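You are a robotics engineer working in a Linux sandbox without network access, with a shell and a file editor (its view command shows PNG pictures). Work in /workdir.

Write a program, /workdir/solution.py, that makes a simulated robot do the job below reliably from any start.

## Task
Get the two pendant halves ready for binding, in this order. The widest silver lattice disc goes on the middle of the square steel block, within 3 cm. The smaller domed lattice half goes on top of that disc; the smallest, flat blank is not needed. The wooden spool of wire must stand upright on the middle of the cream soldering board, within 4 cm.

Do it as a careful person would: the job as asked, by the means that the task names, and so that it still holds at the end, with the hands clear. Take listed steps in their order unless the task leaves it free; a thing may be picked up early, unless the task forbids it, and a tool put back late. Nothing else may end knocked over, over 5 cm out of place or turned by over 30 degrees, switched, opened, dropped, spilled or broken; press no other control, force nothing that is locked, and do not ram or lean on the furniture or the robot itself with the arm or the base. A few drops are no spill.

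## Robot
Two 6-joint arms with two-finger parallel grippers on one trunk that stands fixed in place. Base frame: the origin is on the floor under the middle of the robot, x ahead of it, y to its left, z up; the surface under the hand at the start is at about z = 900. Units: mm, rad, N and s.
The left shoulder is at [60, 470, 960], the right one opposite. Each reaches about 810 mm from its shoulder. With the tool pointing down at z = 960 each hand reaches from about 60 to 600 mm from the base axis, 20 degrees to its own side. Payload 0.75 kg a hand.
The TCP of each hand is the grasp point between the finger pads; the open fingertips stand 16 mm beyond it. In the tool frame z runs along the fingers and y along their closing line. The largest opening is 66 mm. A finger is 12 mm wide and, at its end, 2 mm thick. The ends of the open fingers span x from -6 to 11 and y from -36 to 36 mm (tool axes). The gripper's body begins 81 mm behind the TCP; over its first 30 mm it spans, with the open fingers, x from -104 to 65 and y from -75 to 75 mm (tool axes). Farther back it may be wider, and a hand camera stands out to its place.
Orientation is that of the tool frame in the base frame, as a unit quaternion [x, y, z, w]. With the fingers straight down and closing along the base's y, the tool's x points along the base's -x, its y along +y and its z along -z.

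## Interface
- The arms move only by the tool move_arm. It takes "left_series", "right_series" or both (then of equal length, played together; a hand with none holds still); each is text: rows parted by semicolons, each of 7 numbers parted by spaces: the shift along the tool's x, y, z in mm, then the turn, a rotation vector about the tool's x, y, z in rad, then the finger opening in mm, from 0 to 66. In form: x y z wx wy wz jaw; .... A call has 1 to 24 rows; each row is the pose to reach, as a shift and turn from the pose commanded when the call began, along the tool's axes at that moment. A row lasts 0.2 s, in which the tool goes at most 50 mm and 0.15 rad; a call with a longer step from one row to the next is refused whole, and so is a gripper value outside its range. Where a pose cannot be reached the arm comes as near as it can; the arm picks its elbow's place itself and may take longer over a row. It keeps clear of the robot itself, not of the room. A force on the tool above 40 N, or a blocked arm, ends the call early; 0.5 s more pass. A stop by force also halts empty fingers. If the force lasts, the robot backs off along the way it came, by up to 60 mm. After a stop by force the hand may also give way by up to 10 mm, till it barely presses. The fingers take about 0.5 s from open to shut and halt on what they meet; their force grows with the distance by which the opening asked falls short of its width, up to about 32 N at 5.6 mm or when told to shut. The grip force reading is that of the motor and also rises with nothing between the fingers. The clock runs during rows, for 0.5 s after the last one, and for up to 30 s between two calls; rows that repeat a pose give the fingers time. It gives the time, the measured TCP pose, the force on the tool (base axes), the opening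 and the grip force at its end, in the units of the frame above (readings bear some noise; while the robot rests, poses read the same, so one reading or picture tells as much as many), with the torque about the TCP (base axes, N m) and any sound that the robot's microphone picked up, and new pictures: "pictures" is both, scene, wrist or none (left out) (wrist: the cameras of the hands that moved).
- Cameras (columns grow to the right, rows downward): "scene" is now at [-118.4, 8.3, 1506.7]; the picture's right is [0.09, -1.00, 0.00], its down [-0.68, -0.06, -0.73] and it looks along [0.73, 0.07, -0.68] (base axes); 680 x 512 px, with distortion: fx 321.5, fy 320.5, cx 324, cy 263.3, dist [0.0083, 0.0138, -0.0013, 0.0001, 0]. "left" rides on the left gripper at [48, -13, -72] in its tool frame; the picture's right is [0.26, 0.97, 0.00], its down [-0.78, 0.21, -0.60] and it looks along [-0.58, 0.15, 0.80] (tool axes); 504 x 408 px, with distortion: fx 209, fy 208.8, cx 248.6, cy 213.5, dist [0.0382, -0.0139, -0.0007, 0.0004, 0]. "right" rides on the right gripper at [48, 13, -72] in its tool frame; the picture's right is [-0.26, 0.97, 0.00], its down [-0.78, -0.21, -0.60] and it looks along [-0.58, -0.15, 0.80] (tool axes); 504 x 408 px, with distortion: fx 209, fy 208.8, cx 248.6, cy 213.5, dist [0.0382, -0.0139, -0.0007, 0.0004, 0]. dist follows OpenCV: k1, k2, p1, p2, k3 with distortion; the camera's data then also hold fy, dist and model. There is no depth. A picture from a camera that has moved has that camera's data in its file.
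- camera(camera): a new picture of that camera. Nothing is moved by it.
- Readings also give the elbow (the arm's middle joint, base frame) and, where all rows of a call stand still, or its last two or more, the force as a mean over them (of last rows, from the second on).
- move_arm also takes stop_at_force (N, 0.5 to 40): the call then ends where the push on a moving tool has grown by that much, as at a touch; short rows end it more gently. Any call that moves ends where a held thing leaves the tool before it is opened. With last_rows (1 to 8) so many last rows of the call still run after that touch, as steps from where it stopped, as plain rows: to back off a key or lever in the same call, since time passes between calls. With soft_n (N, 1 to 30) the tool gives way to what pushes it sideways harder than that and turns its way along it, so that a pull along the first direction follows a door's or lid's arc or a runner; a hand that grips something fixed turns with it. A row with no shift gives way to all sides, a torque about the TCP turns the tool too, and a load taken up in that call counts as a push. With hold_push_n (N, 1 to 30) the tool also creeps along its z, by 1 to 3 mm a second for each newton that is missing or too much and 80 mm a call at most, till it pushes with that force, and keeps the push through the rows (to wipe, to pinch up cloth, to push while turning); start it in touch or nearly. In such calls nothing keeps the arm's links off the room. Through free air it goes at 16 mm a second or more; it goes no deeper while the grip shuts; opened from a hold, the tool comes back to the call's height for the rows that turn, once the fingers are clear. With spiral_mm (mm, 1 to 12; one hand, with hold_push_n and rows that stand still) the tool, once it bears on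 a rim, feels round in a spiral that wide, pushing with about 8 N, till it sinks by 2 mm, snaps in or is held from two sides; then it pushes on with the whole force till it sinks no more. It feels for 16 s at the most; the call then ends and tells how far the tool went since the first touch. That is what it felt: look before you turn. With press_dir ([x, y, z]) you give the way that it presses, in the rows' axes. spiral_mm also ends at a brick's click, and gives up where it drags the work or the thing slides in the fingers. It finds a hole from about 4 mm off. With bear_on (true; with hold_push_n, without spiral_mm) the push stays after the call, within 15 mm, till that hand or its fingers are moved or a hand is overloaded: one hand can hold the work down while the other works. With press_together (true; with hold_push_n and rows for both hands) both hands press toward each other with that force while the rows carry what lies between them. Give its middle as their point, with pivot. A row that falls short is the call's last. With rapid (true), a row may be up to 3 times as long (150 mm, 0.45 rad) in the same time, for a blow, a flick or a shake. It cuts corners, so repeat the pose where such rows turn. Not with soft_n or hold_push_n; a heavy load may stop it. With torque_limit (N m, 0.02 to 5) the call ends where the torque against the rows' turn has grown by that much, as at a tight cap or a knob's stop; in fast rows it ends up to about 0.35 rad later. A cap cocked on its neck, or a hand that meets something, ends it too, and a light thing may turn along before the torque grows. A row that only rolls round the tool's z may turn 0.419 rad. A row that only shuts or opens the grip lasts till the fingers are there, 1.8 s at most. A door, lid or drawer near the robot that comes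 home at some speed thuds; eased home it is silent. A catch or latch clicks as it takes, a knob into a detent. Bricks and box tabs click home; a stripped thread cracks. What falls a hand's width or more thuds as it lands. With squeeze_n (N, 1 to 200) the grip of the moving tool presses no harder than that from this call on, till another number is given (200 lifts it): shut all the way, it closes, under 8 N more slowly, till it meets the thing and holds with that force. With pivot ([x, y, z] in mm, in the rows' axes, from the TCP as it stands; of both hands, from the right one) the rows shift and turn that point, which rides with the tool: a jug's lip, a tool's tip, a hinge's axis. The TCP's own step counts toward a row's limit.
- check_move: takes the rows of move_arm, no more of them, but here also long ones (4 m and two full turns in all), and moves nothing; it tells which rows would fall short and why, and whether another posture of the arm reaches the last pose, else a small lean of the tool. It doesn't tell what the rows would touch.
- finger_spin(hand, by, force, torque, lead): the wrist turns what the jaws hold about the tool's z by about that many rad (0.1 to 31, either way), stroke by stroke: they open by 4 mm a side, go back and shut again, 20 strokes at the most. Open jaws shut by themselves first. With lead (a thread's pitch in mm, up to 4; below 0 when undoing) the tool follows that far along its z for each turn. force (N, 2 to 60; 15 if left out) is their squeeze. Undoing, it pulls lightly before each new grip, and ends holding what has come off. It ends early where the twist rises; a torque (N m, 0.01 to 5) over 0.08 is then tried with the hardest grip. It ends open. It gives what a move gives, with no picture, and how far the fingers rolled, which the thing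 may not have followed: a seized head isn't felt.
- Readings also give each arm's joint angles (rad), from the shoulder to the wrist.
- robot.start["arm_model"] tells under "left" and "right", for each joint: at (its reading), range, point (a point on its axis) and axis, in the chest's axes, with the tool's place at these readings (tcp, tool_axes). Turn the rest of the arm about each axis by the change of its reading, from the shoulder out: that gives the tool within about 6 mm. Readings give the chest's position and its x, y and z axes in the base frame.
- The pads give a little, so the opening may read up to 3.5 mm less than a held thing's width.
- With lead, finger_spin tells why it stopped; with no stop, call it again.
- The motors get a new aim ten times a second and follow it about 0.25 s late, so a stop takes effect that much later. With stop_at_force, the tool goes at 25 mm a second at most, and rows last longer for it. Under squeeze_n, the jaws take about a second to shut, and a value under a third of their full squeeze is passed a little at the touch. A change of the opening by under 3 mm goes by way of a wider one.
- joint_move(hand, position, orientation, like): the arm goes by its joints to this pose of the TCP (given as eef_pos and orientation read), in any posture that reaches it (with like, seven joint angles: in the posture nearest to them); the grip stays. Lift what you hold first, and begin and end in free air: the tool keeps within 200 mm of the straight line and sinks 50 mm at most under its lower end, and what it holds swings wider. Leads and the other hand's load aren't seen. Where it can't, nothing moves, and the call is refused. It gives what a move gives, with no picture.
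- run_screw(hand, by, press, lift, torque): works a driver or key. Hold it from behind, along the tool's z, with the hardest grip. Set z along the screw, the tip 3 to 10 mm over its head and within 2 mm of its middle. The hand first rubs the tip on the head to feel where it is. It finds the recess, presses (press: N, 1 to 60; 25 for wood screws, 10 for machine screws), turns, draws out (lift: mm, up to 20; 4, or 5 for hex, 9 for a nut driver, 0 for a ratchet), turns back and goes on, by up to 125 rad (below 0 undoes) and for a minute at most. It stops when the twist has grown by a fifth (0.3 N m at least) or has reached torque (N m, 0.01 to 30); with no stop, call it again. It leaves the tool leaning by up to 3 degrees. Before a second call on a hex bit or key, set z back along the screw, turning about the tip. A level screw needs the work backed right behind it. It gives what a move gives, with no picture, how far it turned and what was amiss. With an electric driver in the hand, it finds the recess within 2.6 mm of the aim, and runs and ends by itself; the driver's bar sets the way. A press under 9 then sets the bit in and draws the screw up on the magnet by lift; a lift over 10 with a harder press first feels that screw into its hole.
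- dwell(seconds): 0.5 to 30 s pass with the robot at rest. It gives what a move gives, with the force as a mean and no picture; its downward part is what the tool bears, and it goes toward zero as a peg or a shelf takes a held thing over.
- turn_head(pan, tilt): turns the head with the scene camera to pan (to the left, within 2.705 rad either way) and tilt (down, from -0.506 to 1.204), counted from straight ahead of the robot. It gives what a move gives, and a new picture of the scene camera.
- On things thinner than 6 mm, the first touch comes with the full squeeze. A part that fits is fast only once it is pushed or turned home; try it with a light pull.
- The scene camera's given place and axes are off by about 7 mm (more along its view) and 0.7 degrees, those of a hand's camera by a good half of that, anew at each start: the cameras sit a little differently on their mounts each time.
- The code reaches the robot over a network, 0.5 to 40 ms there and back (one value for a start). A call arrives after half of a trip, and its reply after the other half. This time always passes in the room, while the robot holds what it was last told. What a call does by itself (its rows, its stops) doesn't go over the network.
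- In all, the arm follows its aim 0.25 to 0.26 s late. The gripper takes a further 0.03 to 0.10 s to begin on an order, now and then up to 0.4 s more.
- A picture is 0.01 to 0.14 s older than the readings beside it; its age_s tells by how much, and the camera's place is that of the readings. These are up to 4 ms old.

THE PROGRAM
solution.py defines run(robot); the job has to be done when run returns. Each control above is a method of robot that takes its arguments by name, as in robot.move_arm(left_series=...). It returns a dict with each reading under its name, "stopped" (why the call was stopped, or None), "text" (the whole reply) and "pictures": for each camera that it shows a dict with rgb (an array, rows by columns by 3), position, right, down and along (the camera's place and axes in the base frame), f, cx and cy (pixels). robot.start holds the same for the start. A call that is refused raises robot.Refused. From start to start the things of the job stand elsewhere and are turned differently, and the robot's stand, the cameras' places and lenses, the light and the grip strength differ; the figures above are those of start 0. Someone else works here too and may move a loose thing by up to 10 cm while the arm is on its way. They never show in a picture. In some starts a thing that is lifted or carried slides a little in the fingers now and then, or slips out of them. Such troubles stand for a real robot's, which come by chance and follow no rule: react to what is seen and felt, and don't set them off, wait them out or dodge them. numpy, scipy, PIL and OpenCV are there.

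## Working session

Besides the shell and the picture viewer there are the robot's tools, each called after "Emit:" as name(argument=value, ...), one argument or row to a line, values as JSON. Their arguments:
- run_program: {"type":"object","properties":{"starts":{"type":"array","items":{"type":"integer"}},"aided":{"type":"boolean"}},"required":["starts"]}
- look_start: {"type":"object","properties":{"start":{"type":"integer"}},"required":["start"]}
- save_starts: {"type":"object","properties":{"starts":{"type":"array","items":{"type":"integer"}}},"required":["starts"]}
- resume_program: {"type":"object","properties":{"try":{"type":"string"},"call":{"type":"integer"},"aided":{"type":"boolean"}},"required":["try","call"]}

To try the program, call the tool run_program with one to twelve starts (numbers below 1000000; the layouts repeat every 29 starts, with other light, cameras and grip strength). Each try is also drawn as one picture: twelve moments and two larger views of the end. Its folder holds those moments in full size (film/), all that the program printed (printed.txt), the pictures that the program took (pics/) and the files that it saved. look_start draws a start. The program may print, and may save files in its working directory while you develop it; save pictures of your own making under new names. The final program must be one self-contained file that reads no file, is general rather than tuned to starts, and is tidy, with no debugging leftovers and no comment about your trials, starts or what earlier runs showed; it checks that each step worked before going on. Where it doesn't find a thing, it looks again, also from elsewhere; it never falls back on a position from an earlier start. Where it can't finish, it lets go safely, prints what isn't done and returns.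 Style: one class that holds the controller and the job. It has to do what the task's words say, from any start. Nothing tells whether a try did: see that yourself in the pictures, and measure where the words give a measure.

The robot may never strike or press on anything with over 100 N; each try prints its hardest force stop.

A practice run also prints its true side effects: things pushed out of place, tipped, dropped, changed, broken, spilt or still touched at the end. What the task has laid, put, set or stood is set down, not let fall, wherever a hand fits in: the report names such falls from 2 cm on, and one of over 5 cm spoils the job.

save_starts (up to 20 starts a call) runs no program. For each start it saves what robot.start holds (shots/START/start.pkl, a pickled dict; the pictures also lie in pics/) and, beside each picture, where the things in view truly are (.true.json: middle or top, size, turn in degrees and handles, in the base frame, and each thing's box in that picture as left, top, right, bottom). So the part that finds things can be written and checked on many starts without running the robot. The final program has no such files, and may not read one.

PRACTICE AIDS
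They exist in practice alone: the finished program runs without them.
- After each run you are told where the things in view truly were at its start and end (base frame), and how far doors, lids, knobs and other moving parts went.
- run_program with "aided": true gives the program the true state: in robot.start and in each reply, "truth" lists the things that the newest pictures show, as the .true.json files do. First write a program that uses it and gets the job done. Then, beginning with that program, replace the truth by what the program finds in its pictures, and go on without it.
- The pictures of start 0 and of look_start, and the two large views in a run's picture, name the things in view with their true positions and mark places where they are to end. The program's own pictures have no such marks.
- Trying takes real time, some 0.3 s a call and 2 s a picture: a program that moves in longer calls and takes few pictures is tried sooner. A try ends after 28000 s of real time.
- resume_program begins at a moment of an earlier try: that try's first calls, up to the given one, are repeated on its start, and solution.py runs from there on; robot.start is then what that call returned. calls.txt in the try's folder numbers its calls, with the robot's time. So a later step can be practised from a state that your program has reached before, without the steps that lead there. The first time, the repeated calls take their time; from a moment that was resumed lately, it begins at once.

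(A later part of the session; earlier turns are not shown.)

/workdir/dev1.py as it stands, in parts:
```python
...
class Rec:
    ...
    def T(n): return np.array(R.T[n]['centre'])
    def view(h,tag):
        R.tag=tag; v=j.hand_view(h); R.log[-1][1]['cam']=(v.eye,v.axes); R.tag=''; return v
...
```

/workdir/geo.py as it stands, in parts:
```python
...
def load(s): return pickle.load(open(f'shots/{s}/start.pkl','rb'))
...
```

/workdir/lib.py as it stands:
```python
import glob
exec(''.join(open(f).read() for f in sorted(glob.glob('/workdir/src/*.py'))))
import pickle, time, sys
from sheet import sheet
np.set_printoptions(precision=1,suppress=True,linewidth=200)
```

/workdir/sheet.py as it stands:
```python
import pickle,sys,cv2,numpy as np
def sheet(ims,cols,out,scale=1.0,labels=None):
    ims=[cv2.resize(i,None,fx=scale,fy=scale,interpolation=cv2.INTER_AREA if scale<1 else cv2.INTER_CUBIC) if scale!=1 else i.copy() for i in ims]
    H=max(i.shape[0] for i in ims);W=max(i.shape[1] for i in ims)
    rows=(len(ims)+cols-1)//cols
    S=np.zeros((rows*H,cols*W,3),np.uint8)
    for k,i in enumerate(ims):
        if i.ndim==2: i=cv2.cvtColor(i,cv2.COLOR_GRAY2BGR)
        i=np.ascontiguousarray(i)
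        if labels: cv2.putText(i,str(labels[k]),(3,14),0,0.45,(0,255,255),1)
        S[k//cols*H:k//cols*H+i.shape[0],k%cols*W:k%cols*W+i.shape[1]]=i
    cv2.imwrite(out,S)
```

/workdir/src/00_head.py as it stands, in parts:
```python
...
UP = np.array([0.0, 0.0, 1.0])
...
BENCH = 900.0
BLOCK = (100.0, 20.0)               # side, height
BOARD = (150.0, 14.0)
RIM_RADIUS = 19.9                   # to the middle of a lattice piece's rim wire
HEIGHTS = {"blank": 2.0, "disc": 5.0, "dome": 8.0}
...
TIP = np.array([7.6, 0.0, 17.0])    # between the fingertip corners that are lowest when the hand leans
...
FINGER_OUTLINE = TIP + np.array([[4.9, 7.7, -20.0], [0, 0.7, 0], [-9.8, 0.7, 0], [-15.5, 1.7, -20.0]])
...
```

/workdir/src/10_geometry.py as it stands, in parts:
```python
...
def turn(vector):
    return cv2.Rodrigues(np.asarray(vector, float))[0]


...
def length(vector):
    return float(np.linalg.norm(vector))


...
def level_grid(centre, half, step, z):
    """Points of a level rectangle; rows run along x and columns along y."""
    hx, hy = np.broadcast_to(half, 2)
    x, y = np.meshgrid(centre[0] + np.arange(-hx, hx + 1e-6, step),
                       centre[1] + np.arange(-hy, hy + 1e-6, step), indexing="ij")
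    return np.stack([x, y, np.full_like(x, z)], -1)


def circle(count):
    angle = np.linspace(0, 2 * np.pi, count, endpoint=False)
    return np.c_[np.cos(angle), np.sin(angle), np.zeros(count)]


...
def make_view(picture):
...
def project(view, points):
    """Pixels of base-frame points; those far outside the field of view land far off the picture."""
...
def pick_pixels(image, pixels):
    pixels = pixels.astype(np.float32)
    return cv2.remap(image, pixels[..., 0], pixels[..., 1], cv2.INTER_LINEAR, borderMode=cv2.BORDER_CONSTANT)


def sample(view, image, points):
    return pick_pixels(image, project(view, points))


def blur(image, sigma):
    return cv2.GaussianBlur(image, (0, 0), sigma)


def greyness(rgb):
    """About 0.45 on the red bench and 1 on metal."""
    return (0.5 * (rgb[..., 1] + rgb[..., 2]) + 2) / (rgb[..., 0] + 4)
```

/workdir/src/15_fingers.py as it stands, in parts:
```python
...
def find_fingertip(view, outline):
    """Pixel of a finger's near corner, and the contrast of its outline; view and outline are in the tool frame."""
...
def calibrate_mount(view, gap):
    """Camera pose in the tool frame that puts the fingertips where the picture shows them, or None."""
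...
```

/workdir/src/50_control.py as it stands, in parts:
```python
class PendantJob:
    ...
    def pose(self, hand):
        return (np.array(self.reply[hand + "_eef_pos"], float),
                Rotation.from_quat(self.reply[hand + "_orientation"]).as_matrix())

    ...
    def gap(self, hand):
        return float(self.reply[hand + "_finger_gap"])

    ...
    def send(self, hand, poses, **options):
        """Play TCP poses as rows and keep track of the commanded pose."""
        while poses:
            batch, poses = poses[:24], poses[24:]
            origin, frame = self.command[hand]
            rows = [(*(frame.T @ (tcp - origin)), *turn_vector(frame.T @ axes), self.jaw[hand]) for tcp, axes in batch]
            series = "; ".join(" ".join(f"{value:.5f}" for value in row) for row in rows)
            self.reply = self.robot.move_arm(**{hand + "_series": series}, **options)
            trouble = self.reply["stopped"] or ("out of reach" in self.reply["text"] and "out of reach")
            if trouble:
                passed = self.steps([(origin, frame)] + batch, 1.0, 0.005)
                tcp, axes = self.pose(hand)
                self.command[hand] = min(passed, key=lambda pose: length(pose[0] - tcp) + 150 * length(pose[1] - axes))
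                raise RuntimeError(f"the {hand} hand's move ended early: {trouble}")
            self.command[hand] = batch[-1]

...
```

```bash
cd /workdir && cat > show.py <<'EOF'
from lib import *
import functools
def rundir(run):
    run=str(run)
    if ':' in run:
        a,b=run.split(':'); return f'/workdir/runs/{int(a):03d}_start{b}'
    return sorted(glob.glob(f'/workdir/runs/{int(run):03d}_*'))[0]
def runs(n): return [f'{n}:{s}' for s in sorted(int(d.split('start')[-1]) for d in glob.glob(f'/workdir/runs/{int(n):03d}_*'))]
@functools.lru_cache(None)
def loadlog(run): return pickle.load(open(rundir(run)+'/log.pkl','rb'))
def pics(L,pat):
    for i,(tag,x,r) in enumerate(L):
        if any(tag.endswith(p) or p==str(i) for p in pat.split(',')):
            for c,p in (r.get('pictures') or {}).items():
                v=make_view(p)
                if 'cam' in x: v.eye,v.axes=x['cam']
                v.tag=tag; v.i=i; v.cam=c; v.T=x.get('T'); v.reply=x.get('reply'); v.truth=r.get('truth'); v.x=x
                yield v
def bgr(v): return np.ascontiguousarray(v.rgb[...,::-1].astype(np.uint8))
def expand(a): return [q for r in a.split(',') for q in ([r] if ':' in r else runs(r))]
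if __name__=='__main__':
    V=[(r,v) for r in expand(sys.argv[1]) for v in pics(loadlog(r),sys.argv[2])]
    sheet([bgr(v) if v.cam=='scene' else bgr(v)[:300] for r,v in V],int(sys.argv[3]),'v/a.png',float(sys.argv[4]),labels=[f'{r} {v.i} {v.tag.split(":")[-1]}' for r,v in V])
EOF
cat > t8.py <<'EOF'
from show import *
ims=[];lab=[]
for r in runs(5)+runs(6):
    v=next(pics(loadlog(r),'survey'))
    g=level_grid([500,40],[300,520],1.5,903)[::-1,::-1]
    ims.append(sample(v,v.rgb,g)[...,::-1].astype(np.uint8)); lab.append(r)
sheet(ims[:6],2,'v/a.png',1,lab[:6]); sheet(ims[6:12],2,'v/b.png',1,lab[6:12])
EOF
python3 t8.py; nproc; free -g
```

```text
2
               total        used        free      shared  buff/cache   available
Mem:               3           0           3           0           0           3
Swap:              0           0           0
```

View /workdir/v/a.png

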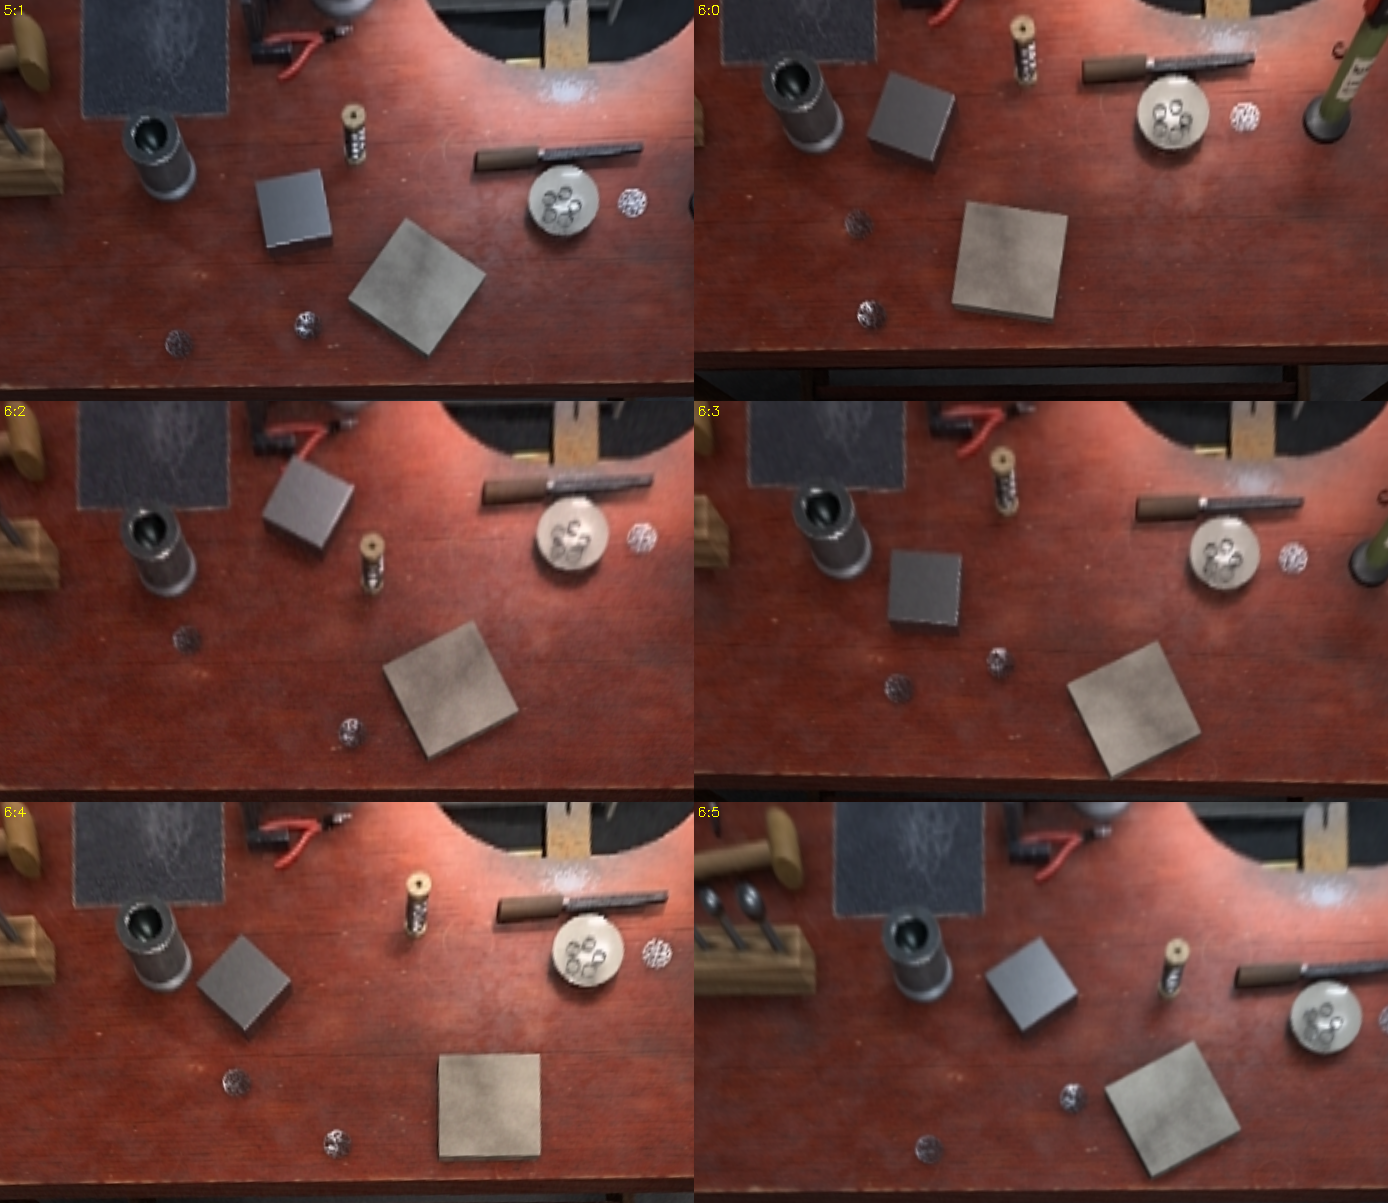

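View /workdir/v/b.png

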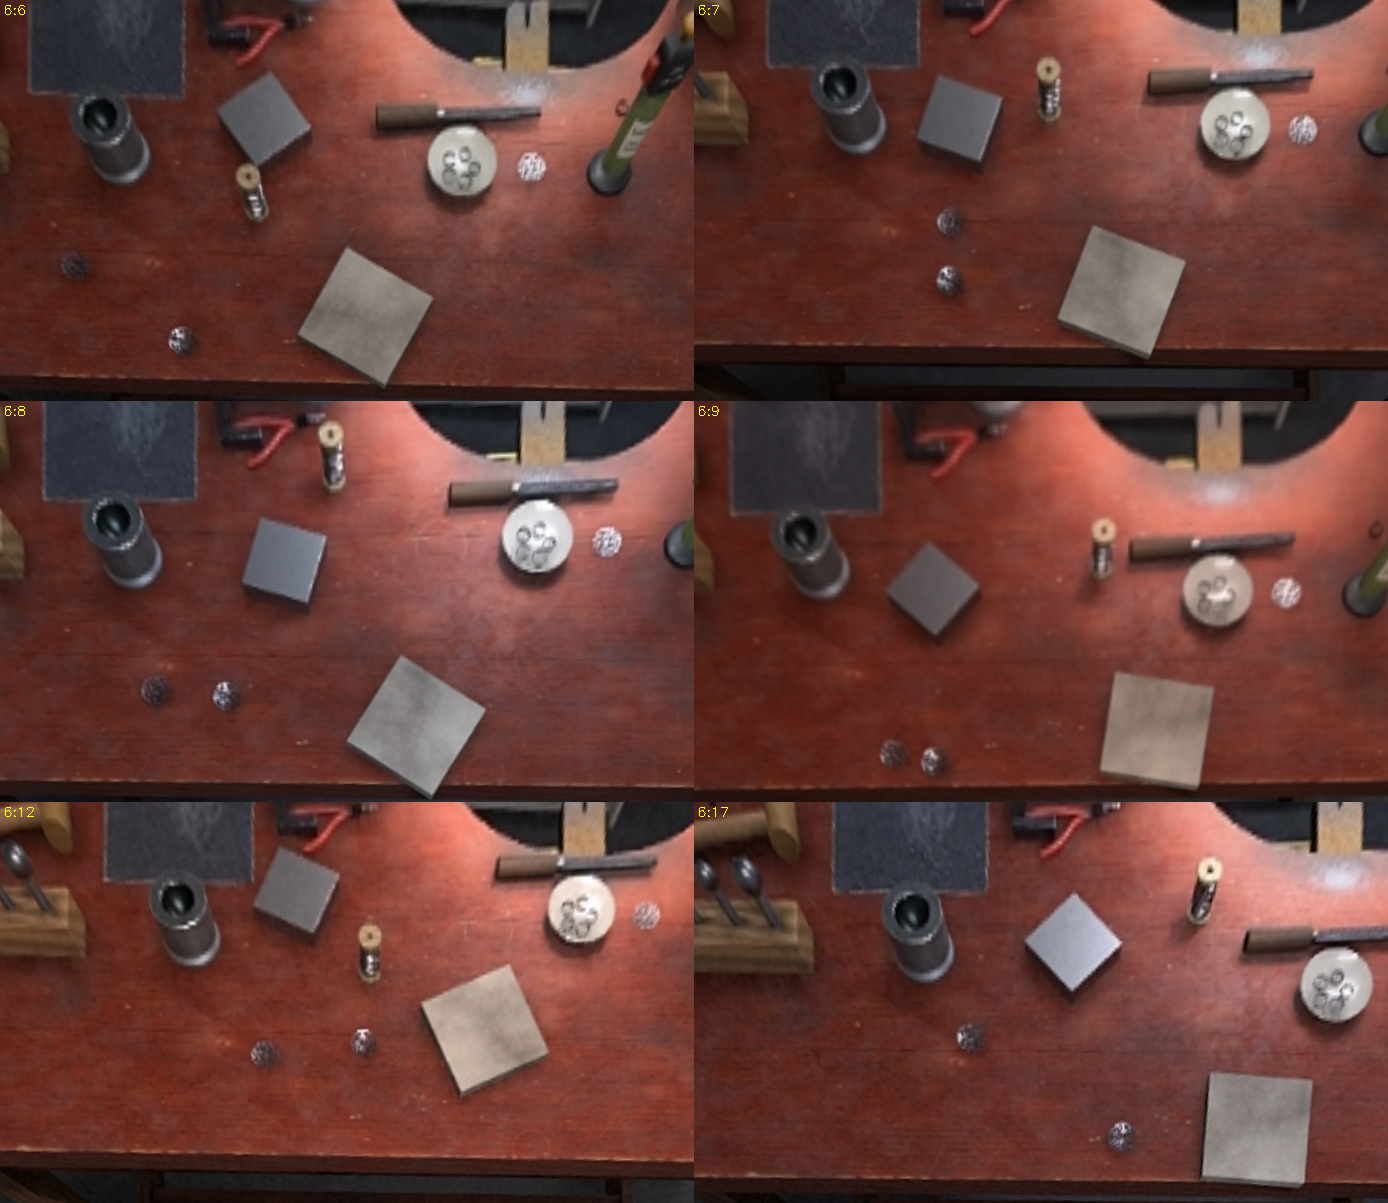

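```bash
cd /workdir && python3 show.py 5:1,6:7,6:12 'disc lifted,disc before,disc over,disc after,disc after2' 4 0.68; python3 - <<'EOF'
from show import *
V=[(r,v) for r in ['5:1','6:7','6:12'] for v in pics(loadlog(r),'disc lifted,disc before,disc over,disc after,disc after2,dome over,dome low,dome after') if v.cam!='scene']
sheet([bgr(v)[:330] for r,v in V],4,'v/a.png',0.75,labels=[f'{r} {v.i} {v.tag.split(":")[-1]}' for r,v in V])
for r in runs(5)+runs(6):
    L=loadlog(r); T0={t['name']:t for t in L[0][2]['truth'] if 'centre' in t}; prev=dict(T0)
    for i,(tag,x,rep) in enumerate(L[1:],1):
        for n,t in x['T'].items():
            if n in prev and length(np.array(t['centre'])-prev[n]['centre'])>8 and ('block' in n or 'board' in n or 'die' in n or 'dish' in n or 'blank' in n): print(r,i,tag,n,prev[n]['centre'],t['centre'])
            prev[n]=t
EOF
```

```text
(no output)
```

View /workdir/v/a.png

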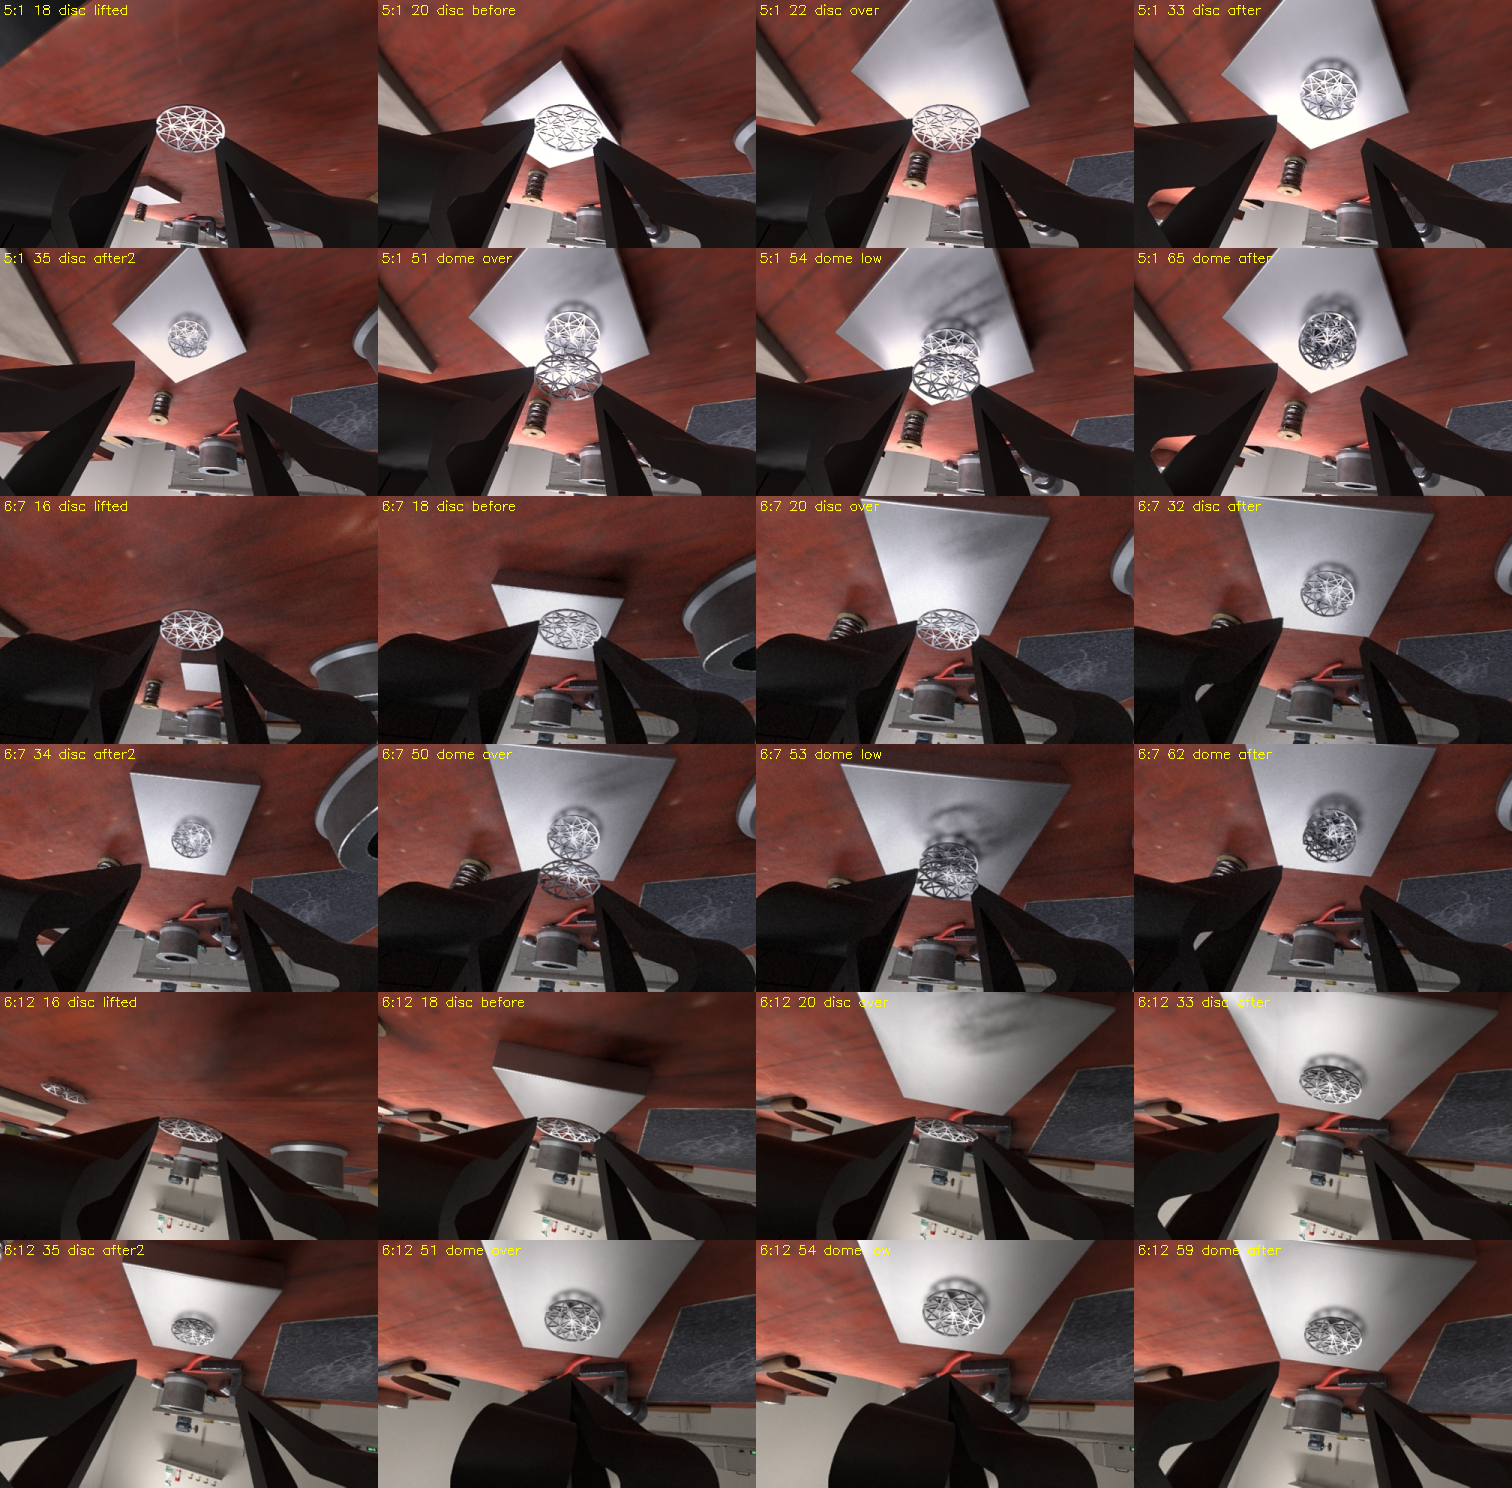

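```bash
cd /workdir && python3 - <<'EOF'
from show import *
V=[(r,v) for r in ['5:1','6:7','6:12','6:0'] for v in pics(loadlog(r),'spool far,spool near,spool lifted,spool over,spool before,spool after') if v.cam!='scene']
sheet([bgr(v)[:360] for r,v in V],6,'v/a.png',0.6,labels=[f'{r} {v.i} {v.tag.split(":")[-1]}' for r,v in V])
EOF
```

```text
(no output)
```

View /workdir/v/a.png

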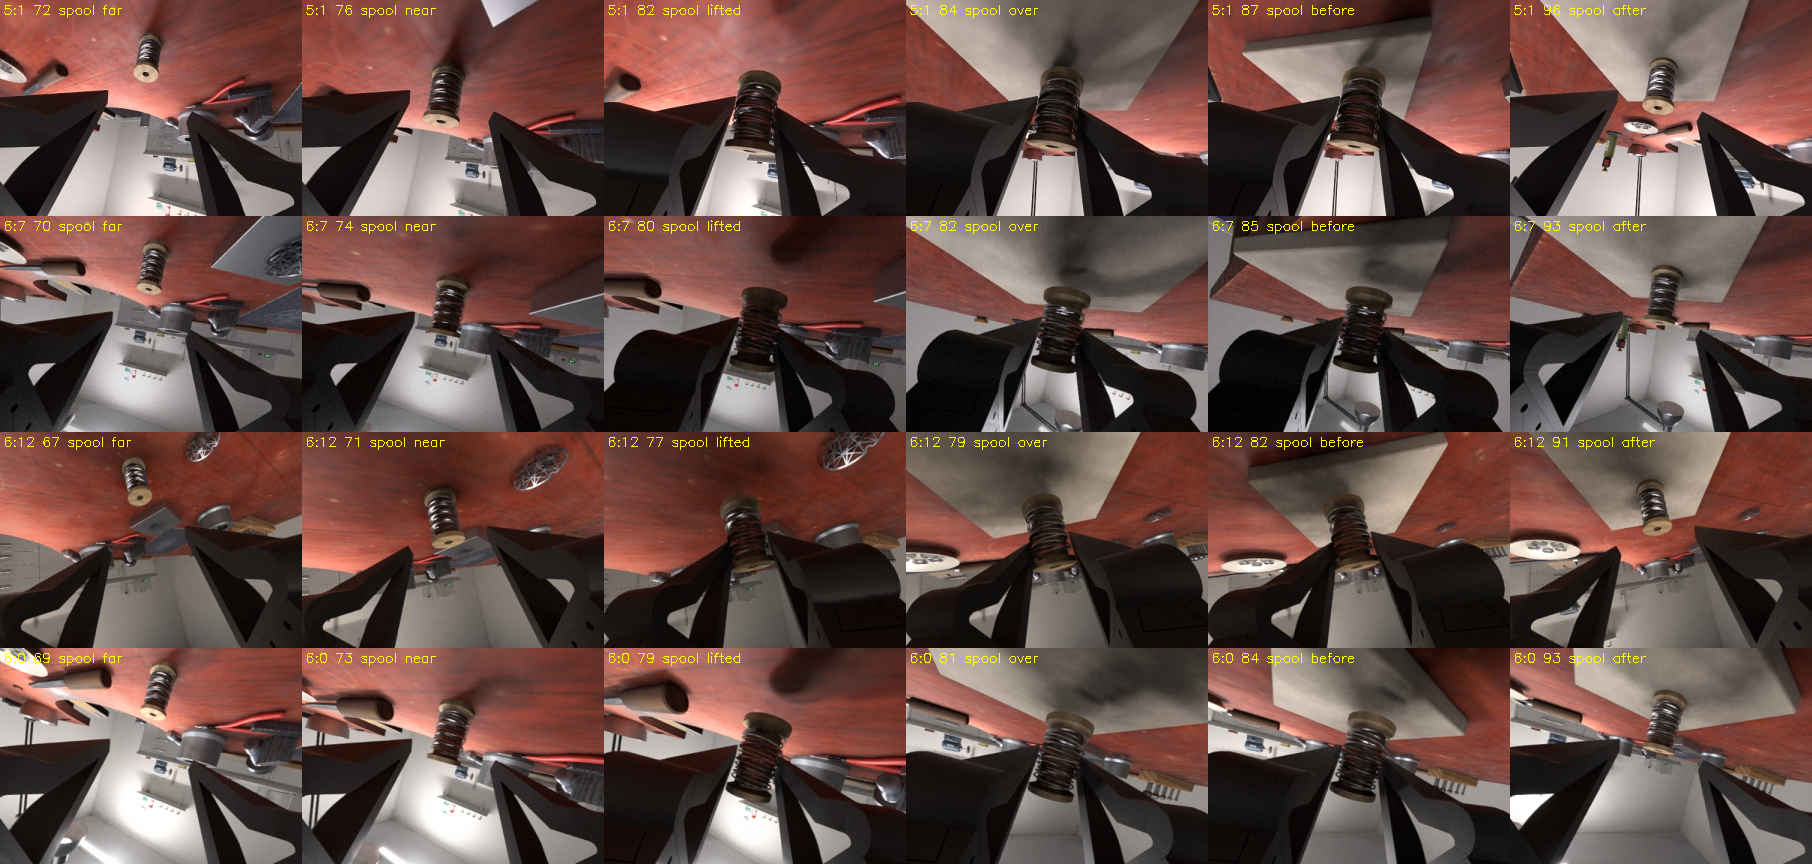

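```bash
cd /workdir && python3 - <<'EOF'
from show import *
def tipof(rep,h):
    R=Rotation.from_quat(rep[h+'_orientation']).as_matrix(); return np.array(rep[h+'_eef_pos'])+R@TIP
for r,rng in (('6:7',range(9,16)),('6:7',range(21,32)),('6:7',range(77,93)),('6:9',range(9,18)),('5:1',range(80,96)),('6:12',range(21,33))):
    L=loadlog(r); print(r)
    for i in rng:
        if i>=len(L): break
        tag,x,rep=L[i]
        if not tag.startswith('move_arm'): continue
        h='left' if 'left_series' in x['kw'] else 'right'
        c=L[i+1][1]['cmd'][h]; ct=c[0]+c[1]@TIP
        print(' ',i,h[0],tipof(rep,h),'cmd-tip',ct-tipof(rep,h),'F',rep[h+'_force'],rep[h+'_finger_gap'])
for r in runs(6):
    for v in pics(loadlog(r),'steep,slant'):
        h=v.cam; rep=v.reply; R=Rotation.from_quat(rep[h+'_orientation']).as_matrix(); tcp=np.array(rep[h+'_eef_pos'])
        w=make_view(loadlog(r)[v.i][2]['pictures'][h]); w.eye=R.T@(w.eye-tcp); w.axes=R.T@w.axes
        outl=[(FINGER_OUTLINE+[0,rep[h+'_finger_gap']/2,0])*[1,s,1] for s in(-1,1)]
        f=[find_fingertip(w,o) for o in outl]; m=calibrate_mount(w,rep[h+'_finger_gap'])
        if 'disc' in v.tag: print(r,v.tag[7:],h[0],[(list(a.round(1)),round(b,2)) for a,b in f].__repr__().replace('np.float64',''),m and m.eye)
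EOF
```

```text
6:7
  10 l [463.9 172.2 906.7] cmd-tip [-0.5  1.9 -6.7] F [1.6, -2.0, 6.4] 58.0
  11 l [464.1 172.4 904.7] cmd-tip [-0.7  1.7 -6.7] F [1.1, -1.5, 6.9] 58.0
  12 l [463.8 172.7 902.8] cmd-tip [-0.5  1.4 -6.8] F [1.8, -2.7, 6.2] 58.0
  13 l [463.9 172.6 902.6] cmd-tip [-0.5  1.2 -8.6] F [-3.6, 2.9, 9.2] 58.0
  14 l [465.3 173.6 902.4] cmd-tip [-1.9  0.2 -8.4] F [-4.2, 2.5, 6.0] 39.8
  15 l [463.3 173.1 941.4] cmd-tip [ 1.1 -2.2 15.7] F [0.3, 0.8, -8.3] 39.8
6:7
  22 l [602.9 161.7 929.6] cmd-tip [-0.5 -0.4 -2.8] F [6.7, -3.3, 6.7] 39.8
  24 l [603.6 161.3 928.9] cmd-tip [-0.4  0.2 -5.1] F [2.4, -2.5, 5.9] 39.8
  25 l [603.8 161.1 926.1] cmd-tip [-0.4  0.8 -4.6] F [3.7, -3.2, 7.4] 39.8
  26 l [604.2 161.  925.2] cmd-tip [-0.6  1.6 -5.7] F [3.3, -2.3, 6.1] 39.8
  27 l [604.3 161.  921.9] cmd-tip [-0.8  2.3 -4.4] F [11.8, -7.4, 9.8] 39.8
  28 l [605.  160.3 922. ] cmd-tip [-1.7  3.7 -6.5] F [16.6, -9.6, 12.4] 39.8
  30 l [605.1 160.4 922.2] cmd-tip [-1.8  3.6 -6.7] F [2.5, -2.5, 1.0] 55.7
  31 l [604.5 162.2 957.2] cmd-tip [ 1.7  0.2 13.5] F [-13.0, 7.7, -6.6] 55.7
6:7
  77 l [646.7  26.8 919.5] cmd-tip [ 0.5  0.3 -0.5] F [-13.8, 14.1, 0.7] 29.7
  79 l [644.5  25.8 941.7] cmd-tip [-0.4 -2.2 36.9] F [0.7, 1.1, -9.2] 29.7
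  81 l [364.1 -88.  948.8] cmd-tip [-2.5  1.4 20.4] F [7.7, -18.5, -4.3] 29.1
  84 l [324.2 -41.7 951.7] cmd-tip [-1.5  1.6 16. ] F [7.7, -15.6, -5.1] 29.1
  86 l [365.3 -85.4 943.7] cmd-tip [-0.8  0.2 -5.5] F [-0.5, -2.2, 4.6] 29.1
  87 l [366.  -85.8 936.2] cmd-tip [-1.9 -0.7 -4.2] F [-1.8, 1.3, 5.1] 29.1
  88 l [365.9 -85.7 933.7] cmd-tip [-2.7 -1.9 -3.7] F [-3.6, 7.2, 4.4] 29.1
  89 l [366.2 -86.1 933.6] cmd-tip [-3.7 -2.6 -5.6] F [-4.2, 9.6, 5.7] 29.1
  91 l [366.3 -86.1 933.8] cmd-tip [-3.8 -2.6 -5.7] F [-1.1, 0.7, 1.1] 66.1
  92 l [336.4 -55.1 970.3] cmd-tip [-2.   2.2 15.9] F [6.7, -15.6, -4.9] 66.1
6:9
  9 l [278.4 261.1 917.6] cmd-tip [-1.9  0.4 -5.7] F [0.5, 1.5, 8.3] 58.0
  11 l [278.7 259.4 904.9] cmd-tip [-2.7  1.  -5.9] F [1.2, 0.8, 7.9] 58.0
  12 l [277.7 259.  902.7] cmd-tip [-2.4  1.4 -5.7] F [0.3, 0.5, 7.5] 58.0
  13 l [277.3 259.3 900.4] cmd-tip [-2.1  1.5 -5.4] F [-0.2, 0.0, 8.7] 58.0
  14 l [277.2 259.6 899.5] cmd-tip [-1.6  1.3 -6.5] F [-1.6, 2.4, 17.4] 58.0
  15 l [277.4 259.4 899.5] cmd-tip [-1.5  1.4 -8.5] F [-7.5, 7.5, 22.5] 57.9
  16 l [276.5 257.5 899.5] cmd-tip [-0.6  3.3 -8.5] F [-0.8, 0.9, -0.4] 40.0
  17 l [ 214.1  713.5 1121.5] cmd-tip [1.9 1.8 4.6] F [-6.2, -10.6, -10.6] 0.0
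5:1
  81 l [588.6  28.2 955.8] cmd-tip [ 1.9  0.3 19.5] F [-9.7, 7.2, -7.6] 31.0
  83 l [373.3 -65.6 947.5] cmd-tip [-1.2 -1.2 19.7] F [11.2, -19.4, 0.0] 31.0
  86 l [343.  -14.4 950.8] cmd-tip [ 0.9  1.1 15.4] F [8.9, -15.8, -0.5] 31.0
  88 l [373.6 -65.  941.7] cmd-tip [ 0.9 -0.1 -5.3] F [2.3, -2.9, 6.1] 31.0
  89 l [375.2 -66.  935.1] cmd-tip [-0.4 -0.6 -5.4] F [1.3, -3.5, 5.2] 31.0
  90 l [375.3 -66.6 933.7] cmd-tip [-1.3 -0.8 -6. ] F [-1.2, 1.4, 5.8] 31.0
  91 l [375.7 -66.9 933.6] cmd-tip [-2.6 -0.8 -7.9] F [4.1, -4.3, 8.5] 31.0
  92 l [375.9 -67.4 933.4] cmd-tip [-4.  -0.4 -9.7] F [3.9, -3.5, 9.0] 31.0
  94 l [372.6 -68.  929. ] cmd-tip [-0.8  0.2 -5.3] F [1.7, -3.2, 5.9] 66.0
  95 l [356.5 -37.1 979.5] cmd-tip [-0.1  2.3 15.2] F [9.8, -16.6, 0.2] 66.0
6:12
  22 l [670.  106.4 933.5] cmd-tip [-0.9  0.6 -5. ] F [8.1, -3.6, 5.9] 39.5
  24 l [669.4 106.6 925.9] cmd-tip [-0.4  0.9 -5.8] F [6.7, -3.0, 5.4] 39.5
  25 l [669.7 106.4 923.2] cmd-tip [-0.2  1.4 -5.1] F [6.1, -3.2, 6.4] 39.5
  26 l [669.6 106.5 920.8] cmd-tip [ 0.1  1.7 -4.7] F [4.5, -4.3, 5.1] 39.5
  27 l [669.8 106.4 919.6] cmd-tip [ 0.1  2.2 -5.5] F [5.7, -3.6, 6.2] 39.5
  28 l [670.2 105.7 918.8] cmd-tip [-0.1  3.3 -6.8] F [7.8, -5.5, 7.5] 39.5
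  29 l [670.6 105.5 918.8] cmd-tip [-0.7  4.4 -8.7] F [12.4, -8.5, 9.3] 39.5
  31 l [673.3 108.3 918.8] cmd-tip [-3.4  1.5 -8.8] F [4.8, -1.3, 5.1] 56.2
  32 l [670.2 106.9 949.4] cmd-tip [ 0.5 -1.4 22.7] F [-11.6, 8.5, -7.6] 56.5
6:0 disc steep l [([(183.0), (150.3)], 0.78), ([(321.4), (186.1)], 0.46)] [ 47.5 -14.  -74.6]
6:0 disc slant l [([(183.4), (150.3)], 0.76), ([(321.8), (186.0)], 0.67)] [ 47.5 -14.2 -74.5]
6:2 disc steep l [([(186.0), (150.2)], 0.78), ([(315.5), (174.7)], 0.23)] None
6:3 disc steep l [([(173.4), (170.9)], 0.69), ([(302.5), (199.8)], 0.16)] None
6:4 disc steep l [([(174.2), (166.4)], 0.74), ([(314.9), (200.1)], 0.37)] [ 53.3 -12.1 -69.3]
6:4 disc slant l [([(174.2), (166.4)], 0.75), ([(315.2), (201.5)], 0.4)] [ 53.4 -12.2 -68.7]
6:5 disc steep l [([(173.6), (157.4)], 0.82), ([(314.8), (192.8)], 0.76)] [ 50.1 -10.9 -71.4]
6:5 disc slant l [([(173.3), (157.4)], 0.8), ([(314.8), (192.9)], 0.8)] [ 50.1 -11.1 -71.1]
6:7 disc steep l [([(187.2), (159.9)], 0.74), ([(316.7), (189.5)], 0.56)] [ 53.  -15.7 -79.2]
6:7 disc slant l [([(187.5), (159.4)], 0.79), ([(317.1), (189.2)], 0.64)] [ 52.9 -15.3 -79.3]
6:9 disc steep l [([(178.7), (145.5)], 0.78), ([(316.7), (180.6)], 0.7)] [ 46.3 -11.4 -76.7]
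6:9 disc slant l [([(178.4), (145.4)], 0.76), ([(316.9), (180.9)], 0.74)] [ 46.2 -11.6 -76.3]
6:12 disc steep l [([(182.5), (158.4)], 0.78), ([(321.2), (192.3)], 0.62)] [ 50.  -14.8 -72.3]
6:12 disc slant l [([(182.5), (158.7)], 0.37), ([(320.6), (191.8)], 0.65)] [ 50.3 -14.3 -72.9]
6:17 disc steep l [([(180.8), (151.4)], 0.77), ([(320.5), (186.4)], 0.62)] [ 47.6 -13.1 -73.6]
6:17 disc slant l [([(181.2), (151.2)], 0.78), ([(320.2), (186.6)], 0.66)] [ 47.7 -13.5 -73.8]
```

```bash
cd /workdir && cat > src/18_outline.py <<'EOF'


# ---------------------------------------------------------------- outlines

def make_search(view, centre, half, step, margin):
    """A level grid of places, and a probe that averages an image over points around each of them."""
    places = level_grid(centre, half, step, centre[2])
    rows, columns = places.shape[:2]
    margin = step * np.ceil(margin / step + 1)
    levels = {}

    def probe(image, points):
        total = np.zeros((rows, columns), np.float32)
        for x, y, z in points:
            key = id(image), round(z)
            if key not in levels:
                levels[key] = sample(view, image, level_grid(centre, np.add(half, margin), step, centre[2] + key[1]))
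            i, j = round((margin + x) / step), round((margin + y) / step)
            total += levels[key][i:i + rows, j:j + columns]
        return total / len(points)

    return places, probe


def peaks(score, places, count=1, apart=30.0):
    """The best (score, place) pairs, some way apart."""
    score, found = score.copy(), []
    for _ in range(count):
        index = np.unravel_index(score.argmax(), score.shape)
        found.append((float(score[index]), places[index]))
        score[np.linalg.norm(places - places[index], axis=-1) < apart] = -np.inf
    return found


def fit_outline(view, image, shape, pose, spreads, reaches, order, clear):
    """Shift, tilt and turn a shape (points and tangents) onto the steps (order 1) or ridges (order 2) near it.

    The pose is x, y, z, two tilts and the yaw; spreads tell how far each may be from the one given.
    """
    points, tangents = shape
    first = pose = np.array(pose, float)

    def pixels_at(trial, model=points):
        return project(view, trial[:3] + model @ (turn([trial[3], trial[4], 0]) @ turn(UP * trial[5])).T)

    for reach in reaches:
        pixels = pixels_at(pose)
        along = pixels_at(pose, points + tangents) - pixels
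        normals = np.c_[-along[:, 1], along[:, 0]] / (np.linalg.norm(along, axis=1)[:, None] + 1e-9)
        inside = np.all((pixels > reach + 2) & (pixels < np.array(image.shape[1::-1]) - reach - 3), axis=1)
        offsets = np.arange(-reach - 4, reach + 4.01, 0.2)
        profile = pick_pixels(image, pixels[:, None] + normals[:, None] * offsets[None, :, None])
        edge = -ndimage.gaussian_filter(profile, (0.6, 5.0), order=(0, order), mode="nearest")[:, 20:-20]
        found = pixels + normals * offsets[20:-20][edge.argmax(1)][:, None]
        weight = np.clip(edge.max(1) * 5 ** order / clear, 0, 1) * inside

        def misses(trial):
            return np.clip(((pixels_at(trial) - found) * normals).sum(1), -99, 99)

        pose = least_squares(lambda trial: np.r_[misses(trial) * weight, (trial - first) / spreads], pose,
                             loss=forgiving(len(points), reach / 5), x_scale=[1, 1, 1, 0.03, 0.03, 0.03],
                             max_nfev=15).x
    seen = float(np.mean((np.abs(misses(pose)) < 0.3 * reaches[-1]) & (weight > 0.5)))
    return SimpleNamespace(centre=pose[:3], tilt=pose[3:5], yaw=pose[5], seen=seen, view=view, image=image,
                           pixels=pixels_at(pose))


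def forgiving(count, scale):
    """A loss that lets the first count residuals be outliers and keeps the others quadratic."""
    def loss(squares):
        softness = np.where(np.arange(len(squares)) < count, scale ** 2, 1e6)
        ratio = 1 + squares / softness
        return np.array([softness * np.log(ratio), 1 / ratio, np.zeros(len(squares))])
    return loss


def ring(radius, z=0.0, count=96):
    return radius * circle(count) + z * UP, np.cross(UP, circle(count)) / 10
EOF
cat > src/22_slab.py <<'EOF'


# --------------------------------------------------------- block and board

def grey_image(view):
    """1 on grey or cream, -1 on the red bench and 0 where it is too dark to tell."""
    rgb = blur(view.rgb, 0.6)
    return np.clip((greyness(rgb) - 0.66) / 0.2, -1, 1) * np.clip((rgb.max(-1) - 15) / 30, 0, 1)


def slab_shape(name, yaw, eye, count):
    """The outline of a slab from an eye's place relative to it. The block's sides mirror the bench."""
    side, height = SLABS[name]
    points, tangents = [], []
    for outward in circle(4):
        faces_eye = (turn(UP * yaw) @ outward) @ eye > side / 2
        drop = height if name == "board" and faces_eye else 0.0
        along = np.cross(UP, outward)
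        points += [side * (outward / 2 + share * along) - drop * UP for share in np.linspace(-0.44, 0.44, count)]
        tangents += [along] * count
    return np.array(points), np.array(tangents)


def find_slab(view, name, guess, half, tilt=(0.0, 0.0), near=False):
    """The middle of a slab's top and its yaw. A near view also tells its height."""
    image = grey_image(view)
    places, probe = make_search(view, guess, half, 2.5, SLABS[name][0] * 0.75 + 8)
    best = (-np.inf, guess, 0.0)
    for yaw in np.arange(0, np.pi / 2, np.pi / 30):
        points, tangents = (part @ turn(UP * yaw).T for part in slab_shape(name, yaw, view.eye - guess, 8))
        outward = np.cross(tangents, UP) * np.resize([3.5, 7.0], len(points))[:, None]
        for rise in (-8.0, -4.0, 0.0, 4.0, 8.0) if near else (0.0,):
            score = probe(image, points - outward + rise * UP) - probe(image, points + outward + rise * UP)
            index = np.unravel_index(score.argmax(), score.shape)
            if score[index] > best[0]:
                best = (score[index], places[index] + rise * UP, yaw)
    _, centre, yaw = best
    slab = fit_outline(view, image, slab_shape(name, yaw, view.eye - centre, 24), [*centre, *tilt, yaw],
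                       [20, 20, 6, 0.02, 0.02, 1] if near else [20, 20, 0.1, 0.001, 0.001, 1],
                       (12, 8, 5, 4) if near else (4, 3, 3), 1, 0.2)
    slab.side = SLABS[name][0]
    slab.score = best[0]
    return slab
EOF
python3 - <<'EOF'
import re
p='/workdir/src/00_head.py'; s=open(p).read()
s=s.replace('''BLOCK = (100.0, 20.0)               # side, height
BOARD = (150.0, 14.0)
''','''SLABS = {"block": (100.0, 20.0), "board": (150.0, 14.0)}    # side, height
''')
open(p,'w').write(s)
EOF
cat >> show.py <<'EOF'
NAMES={'disc':'part-formed pendant half','dome':'finished pendant half','spool':'binding wire spool','die':'medium doming die','blank':'pendant blank','block':'steel bench block','board':'soldering board'}
def tpos(things,k):
    for t in things:
        if t['name']==NAMES[k] and 'centre' in t: return np.array(t['centre'])
    for t in things:
        if t['name']==NAMES[k] and 'top' in t: return np.array(t['top'])
def surveys(rs=None):
    for r in rs or runs(5)+runs(6):
        v=next(pics(loadlog(r),'survey')); v.name=r; yield v
def starts(n=40):
    import json
    for s in range(n):
        v=make_view(pickle.load(open(f'shots/{s}/start.pkl','rb'))['pictures']['scene']); v.truth=json.load(open(f'shots/{s}/pics/000_scene.true.json'))['things']; v.name=f's{s}'; yield v
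def dots(im,px,col=(0,255,0),k=1):
    for p in px: cv2.circle(im,(int(round(p[0]*k+(k-1)/2)),int(round(p[1]*k+(k-1)/2))),1,col,-1)
    return im
EOF
cat > t9.py <<'EOF'
from show import *
import itertools
for v in itertools.chain(surveys(),starts(29)):
    t=time.time(); o=[]
    for n in SLABS:
        s=find_slab(v,n,np.array([490,50,900+SLABS[n][1]]),(300,480))
        tp=tpos(v.truth,n)
        o+=[n,None if tp is None else (s.centre-tp)[:2].round(),round(float(s.score),2),round(s.seen,2)]
    print(v.name,*o,round(time.time()-t,1))
EOF
python3 t9.py
```

```text
5:1 block [-17.  -7.] 1.42 0.96 board [-6. -3.] 1.32 0.98 0.2
6:0 block [2. 5.] 1.39 0.75 board [3. 3.] 1.57 1.0 0.2
6:2 block [-13. -12.] 1.42 0.94 board [ -7. -12.] 1.3 1.0 0.2
6:3 block [ 9. 14.] 1.33 0.58 board [ 7. 12.] 1.46 0.8 0.2
6:4 block [-1. -4.] 1.59 1.0 board [ 8. -5.] 1.41 1.0 0.2
6:5 block [-20.  -3.] 1.24 0.5 board [-8. -3.] 1.31 1.0 0.2
6:6 block [-6.  4.] 1.37 0.75 board [-1. 10.] 1.53 0.86 0.2
6:7 block [-4. -5.] 1.46 0.96 board [ 0. -0.] 1.36 0.86 0.2
6:8 block [ -6. -13.] 1.13 0.5 board [-2. -9.] 1.29 1.0 0.2
6:9 block [-14.   1.] 1.46 1.0 board [-3.  4.] 1.21 0.93 0.2
6:12 block [-25.   5.] 1.5 1.0 board [-11.  13.] 0.86 0.5 0.2
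6:17 block [ 6. -9.] 1.07 0.5 board [  2. -11.] 1.06 0.96 0.2
6:22 block [ 0. -1.] 1.15 0.5 board [ 3. -2.] 1.44 0.99 0.2
s0 block [2. 4.] 1.37 0.75 board [3. 2.] 1.55 1.0 0.2
s1 block [-16.  -7.] 1.43 0.97 board [-6. -3.] 1.22 0.95 0.2
s2 block [ -8. -12.] 1.41 0.76 board [ -3. -14.] 1.22 0.99 0.2
s3 block [ 8. 14.] 1.18 0.58 board [ 6. 13.] 1.42 0.79 0.2
s4 block [-2. -3.] 1.35 0.89 board [ 8. -3.] 1.28 1.0 0.2
s5 block [-21.  -2.] 1.3 0.5 board [-9. -2.] 1.24 1.0 0.2
s6 block [-7.  4.] 1.37 0.75 board [-3. 11.] 1.52 0.79 0.2
s7 block [-4. -6.] 1.47 0.92 board [ 0. -0.] 1.3 0.89 0.2
s8 block [ -7. -12.] 1.13 0.5 board [-2. -8.] 1.33 1.0 0.2
s9 block [-16.   1.] 1.48 1.0 board [-4.  5.] 1.12 0.91 0.2
s10 block [-294. -276.] 0.82 0.5 board [7. 4.] 1.38 0.99 0.2
s11 block [ 0. -2.] 1.58 0.69 board [ 7. -4.] 1.45 0.98 0.2
s12 block [-256. -258.] 0.7 0.44 board [-8. 15.] 0.62 0.49 0.2
s13 block [-9.  7.] 0.92 0.6 board [-1. 13.] 1.12 0.77 0.2
s14 block [ 5. -4.] 1.63 1.0 board [10. -1.] 1.31 0.86 0.2
s15 block [-6. -3.] 1.26 0.88 board [-1. -2.] 1.48 1.0 0.2
s16 block [2. 0.] 1.47 1.0 board [7. 1.] 1.17 0.99 0.2
s17 block [ 4. -9.] 0.92 0.47 board [  3. -11.] 0.97 0.97 0.3
s18 block [-250. -317.] 0.78 0.5 board [ 1. 13.] 1.07 0.71 0.2
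s19 block [ 0. -2.] 1.02 0.58 board [ 3. -4.] 1.1 0.75 0.2
s20 block [-3. -1.] 1.37 0.74 board [ 6. -2.] 1.44 1.0 0.2
s21 block [-6.  1.] 1.28 0.75 board [ 3. -1.] 1.6 1.0 0.2
s22 block [5. 2.] 1.14 0.38 board [ 5. -3.] 1.23 0.86 0.2
s23 block [-2. -2.] 0.82 0.44 board [ 4. -1.] 1.11 1.0 0.2
s24 block [ 0. -4.] 1.26 0.51 board [ 6. -5.] 1.5 0.98 0.2
s25 block [-269. -206.] 0.84 0.49 board [-7. -1.] 1.33 0.78 0.3
s26 block [14. 12.] 0.98 0.55 board [8. 9.] 1.4 1.0 0.3
s27 block [15. -7.] 1.22 0.5 board [17. -9.] 1.38 1.0 0.3
s28 block [-241. -159.] 0.76 0.5 board [-3. -2.] 1.05 1.0 0.3
```

```bash
cd /workdir && cat > t10.py <<'EOF'
from show import *
ims=[];lab=[]
for v in surveys(['6:3','6:5','6:12','6:17']):
    rgb=blur(v.rgb,0.6)
    lg=np.log(greyness(rgb)); g=level_grid([450,50],[200,400],10,900)
    b=np.percentile(sample(v,lg,g),35)
    tp=tpos(v.truth,'board'); tb=tpos(v.truth,'block')
    print(v.name,np.exp(b),sample(v,v.rgb,g).reshape(-1,3).mean(0),sample(v,blur(v.rgb,3),np.array([[tp,tb]]))[0].round().tolist())
    L=np.log(rgb+12); tan=L@np.array([-0.25,1,-0.75],np.float32); tb=np.median(sample(v,tan,g))
    c=(slice(170,400),slice(130,560))
    ims+=[bgr(v)[c],np.clip((lg-b)*200+40,0,255).astype(np.uint8)[c],np.clip((tan-tb)*500+60,0,255).astype(np.uint8)[c]]; lab+=[v.name]*3
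sheet(ims,3,'v/a.png',1.3,lab)
EOF
python3 t10.py
```

```text
6:3 0.4292973 [102.1  58.8  51.7] [[131.0, 118.0, 109.0], [79.0, 76.0, 79.0]]
6:5 0.4949241 [105.7  68.   63.1] [[140.0, 140.0, 135.0], [123.0, 131.0, 141.0]]
6:12 0.41396347 [122.2  66.3  56.4] [[170.0, 151.0, 138.0], [108.0, 99.0, 100.0]]
6:17 0.46702388 [108.9  66.   61.8] [[143.0, 136.0, 133.0], [161.0, 163.0, 177.0]]
```

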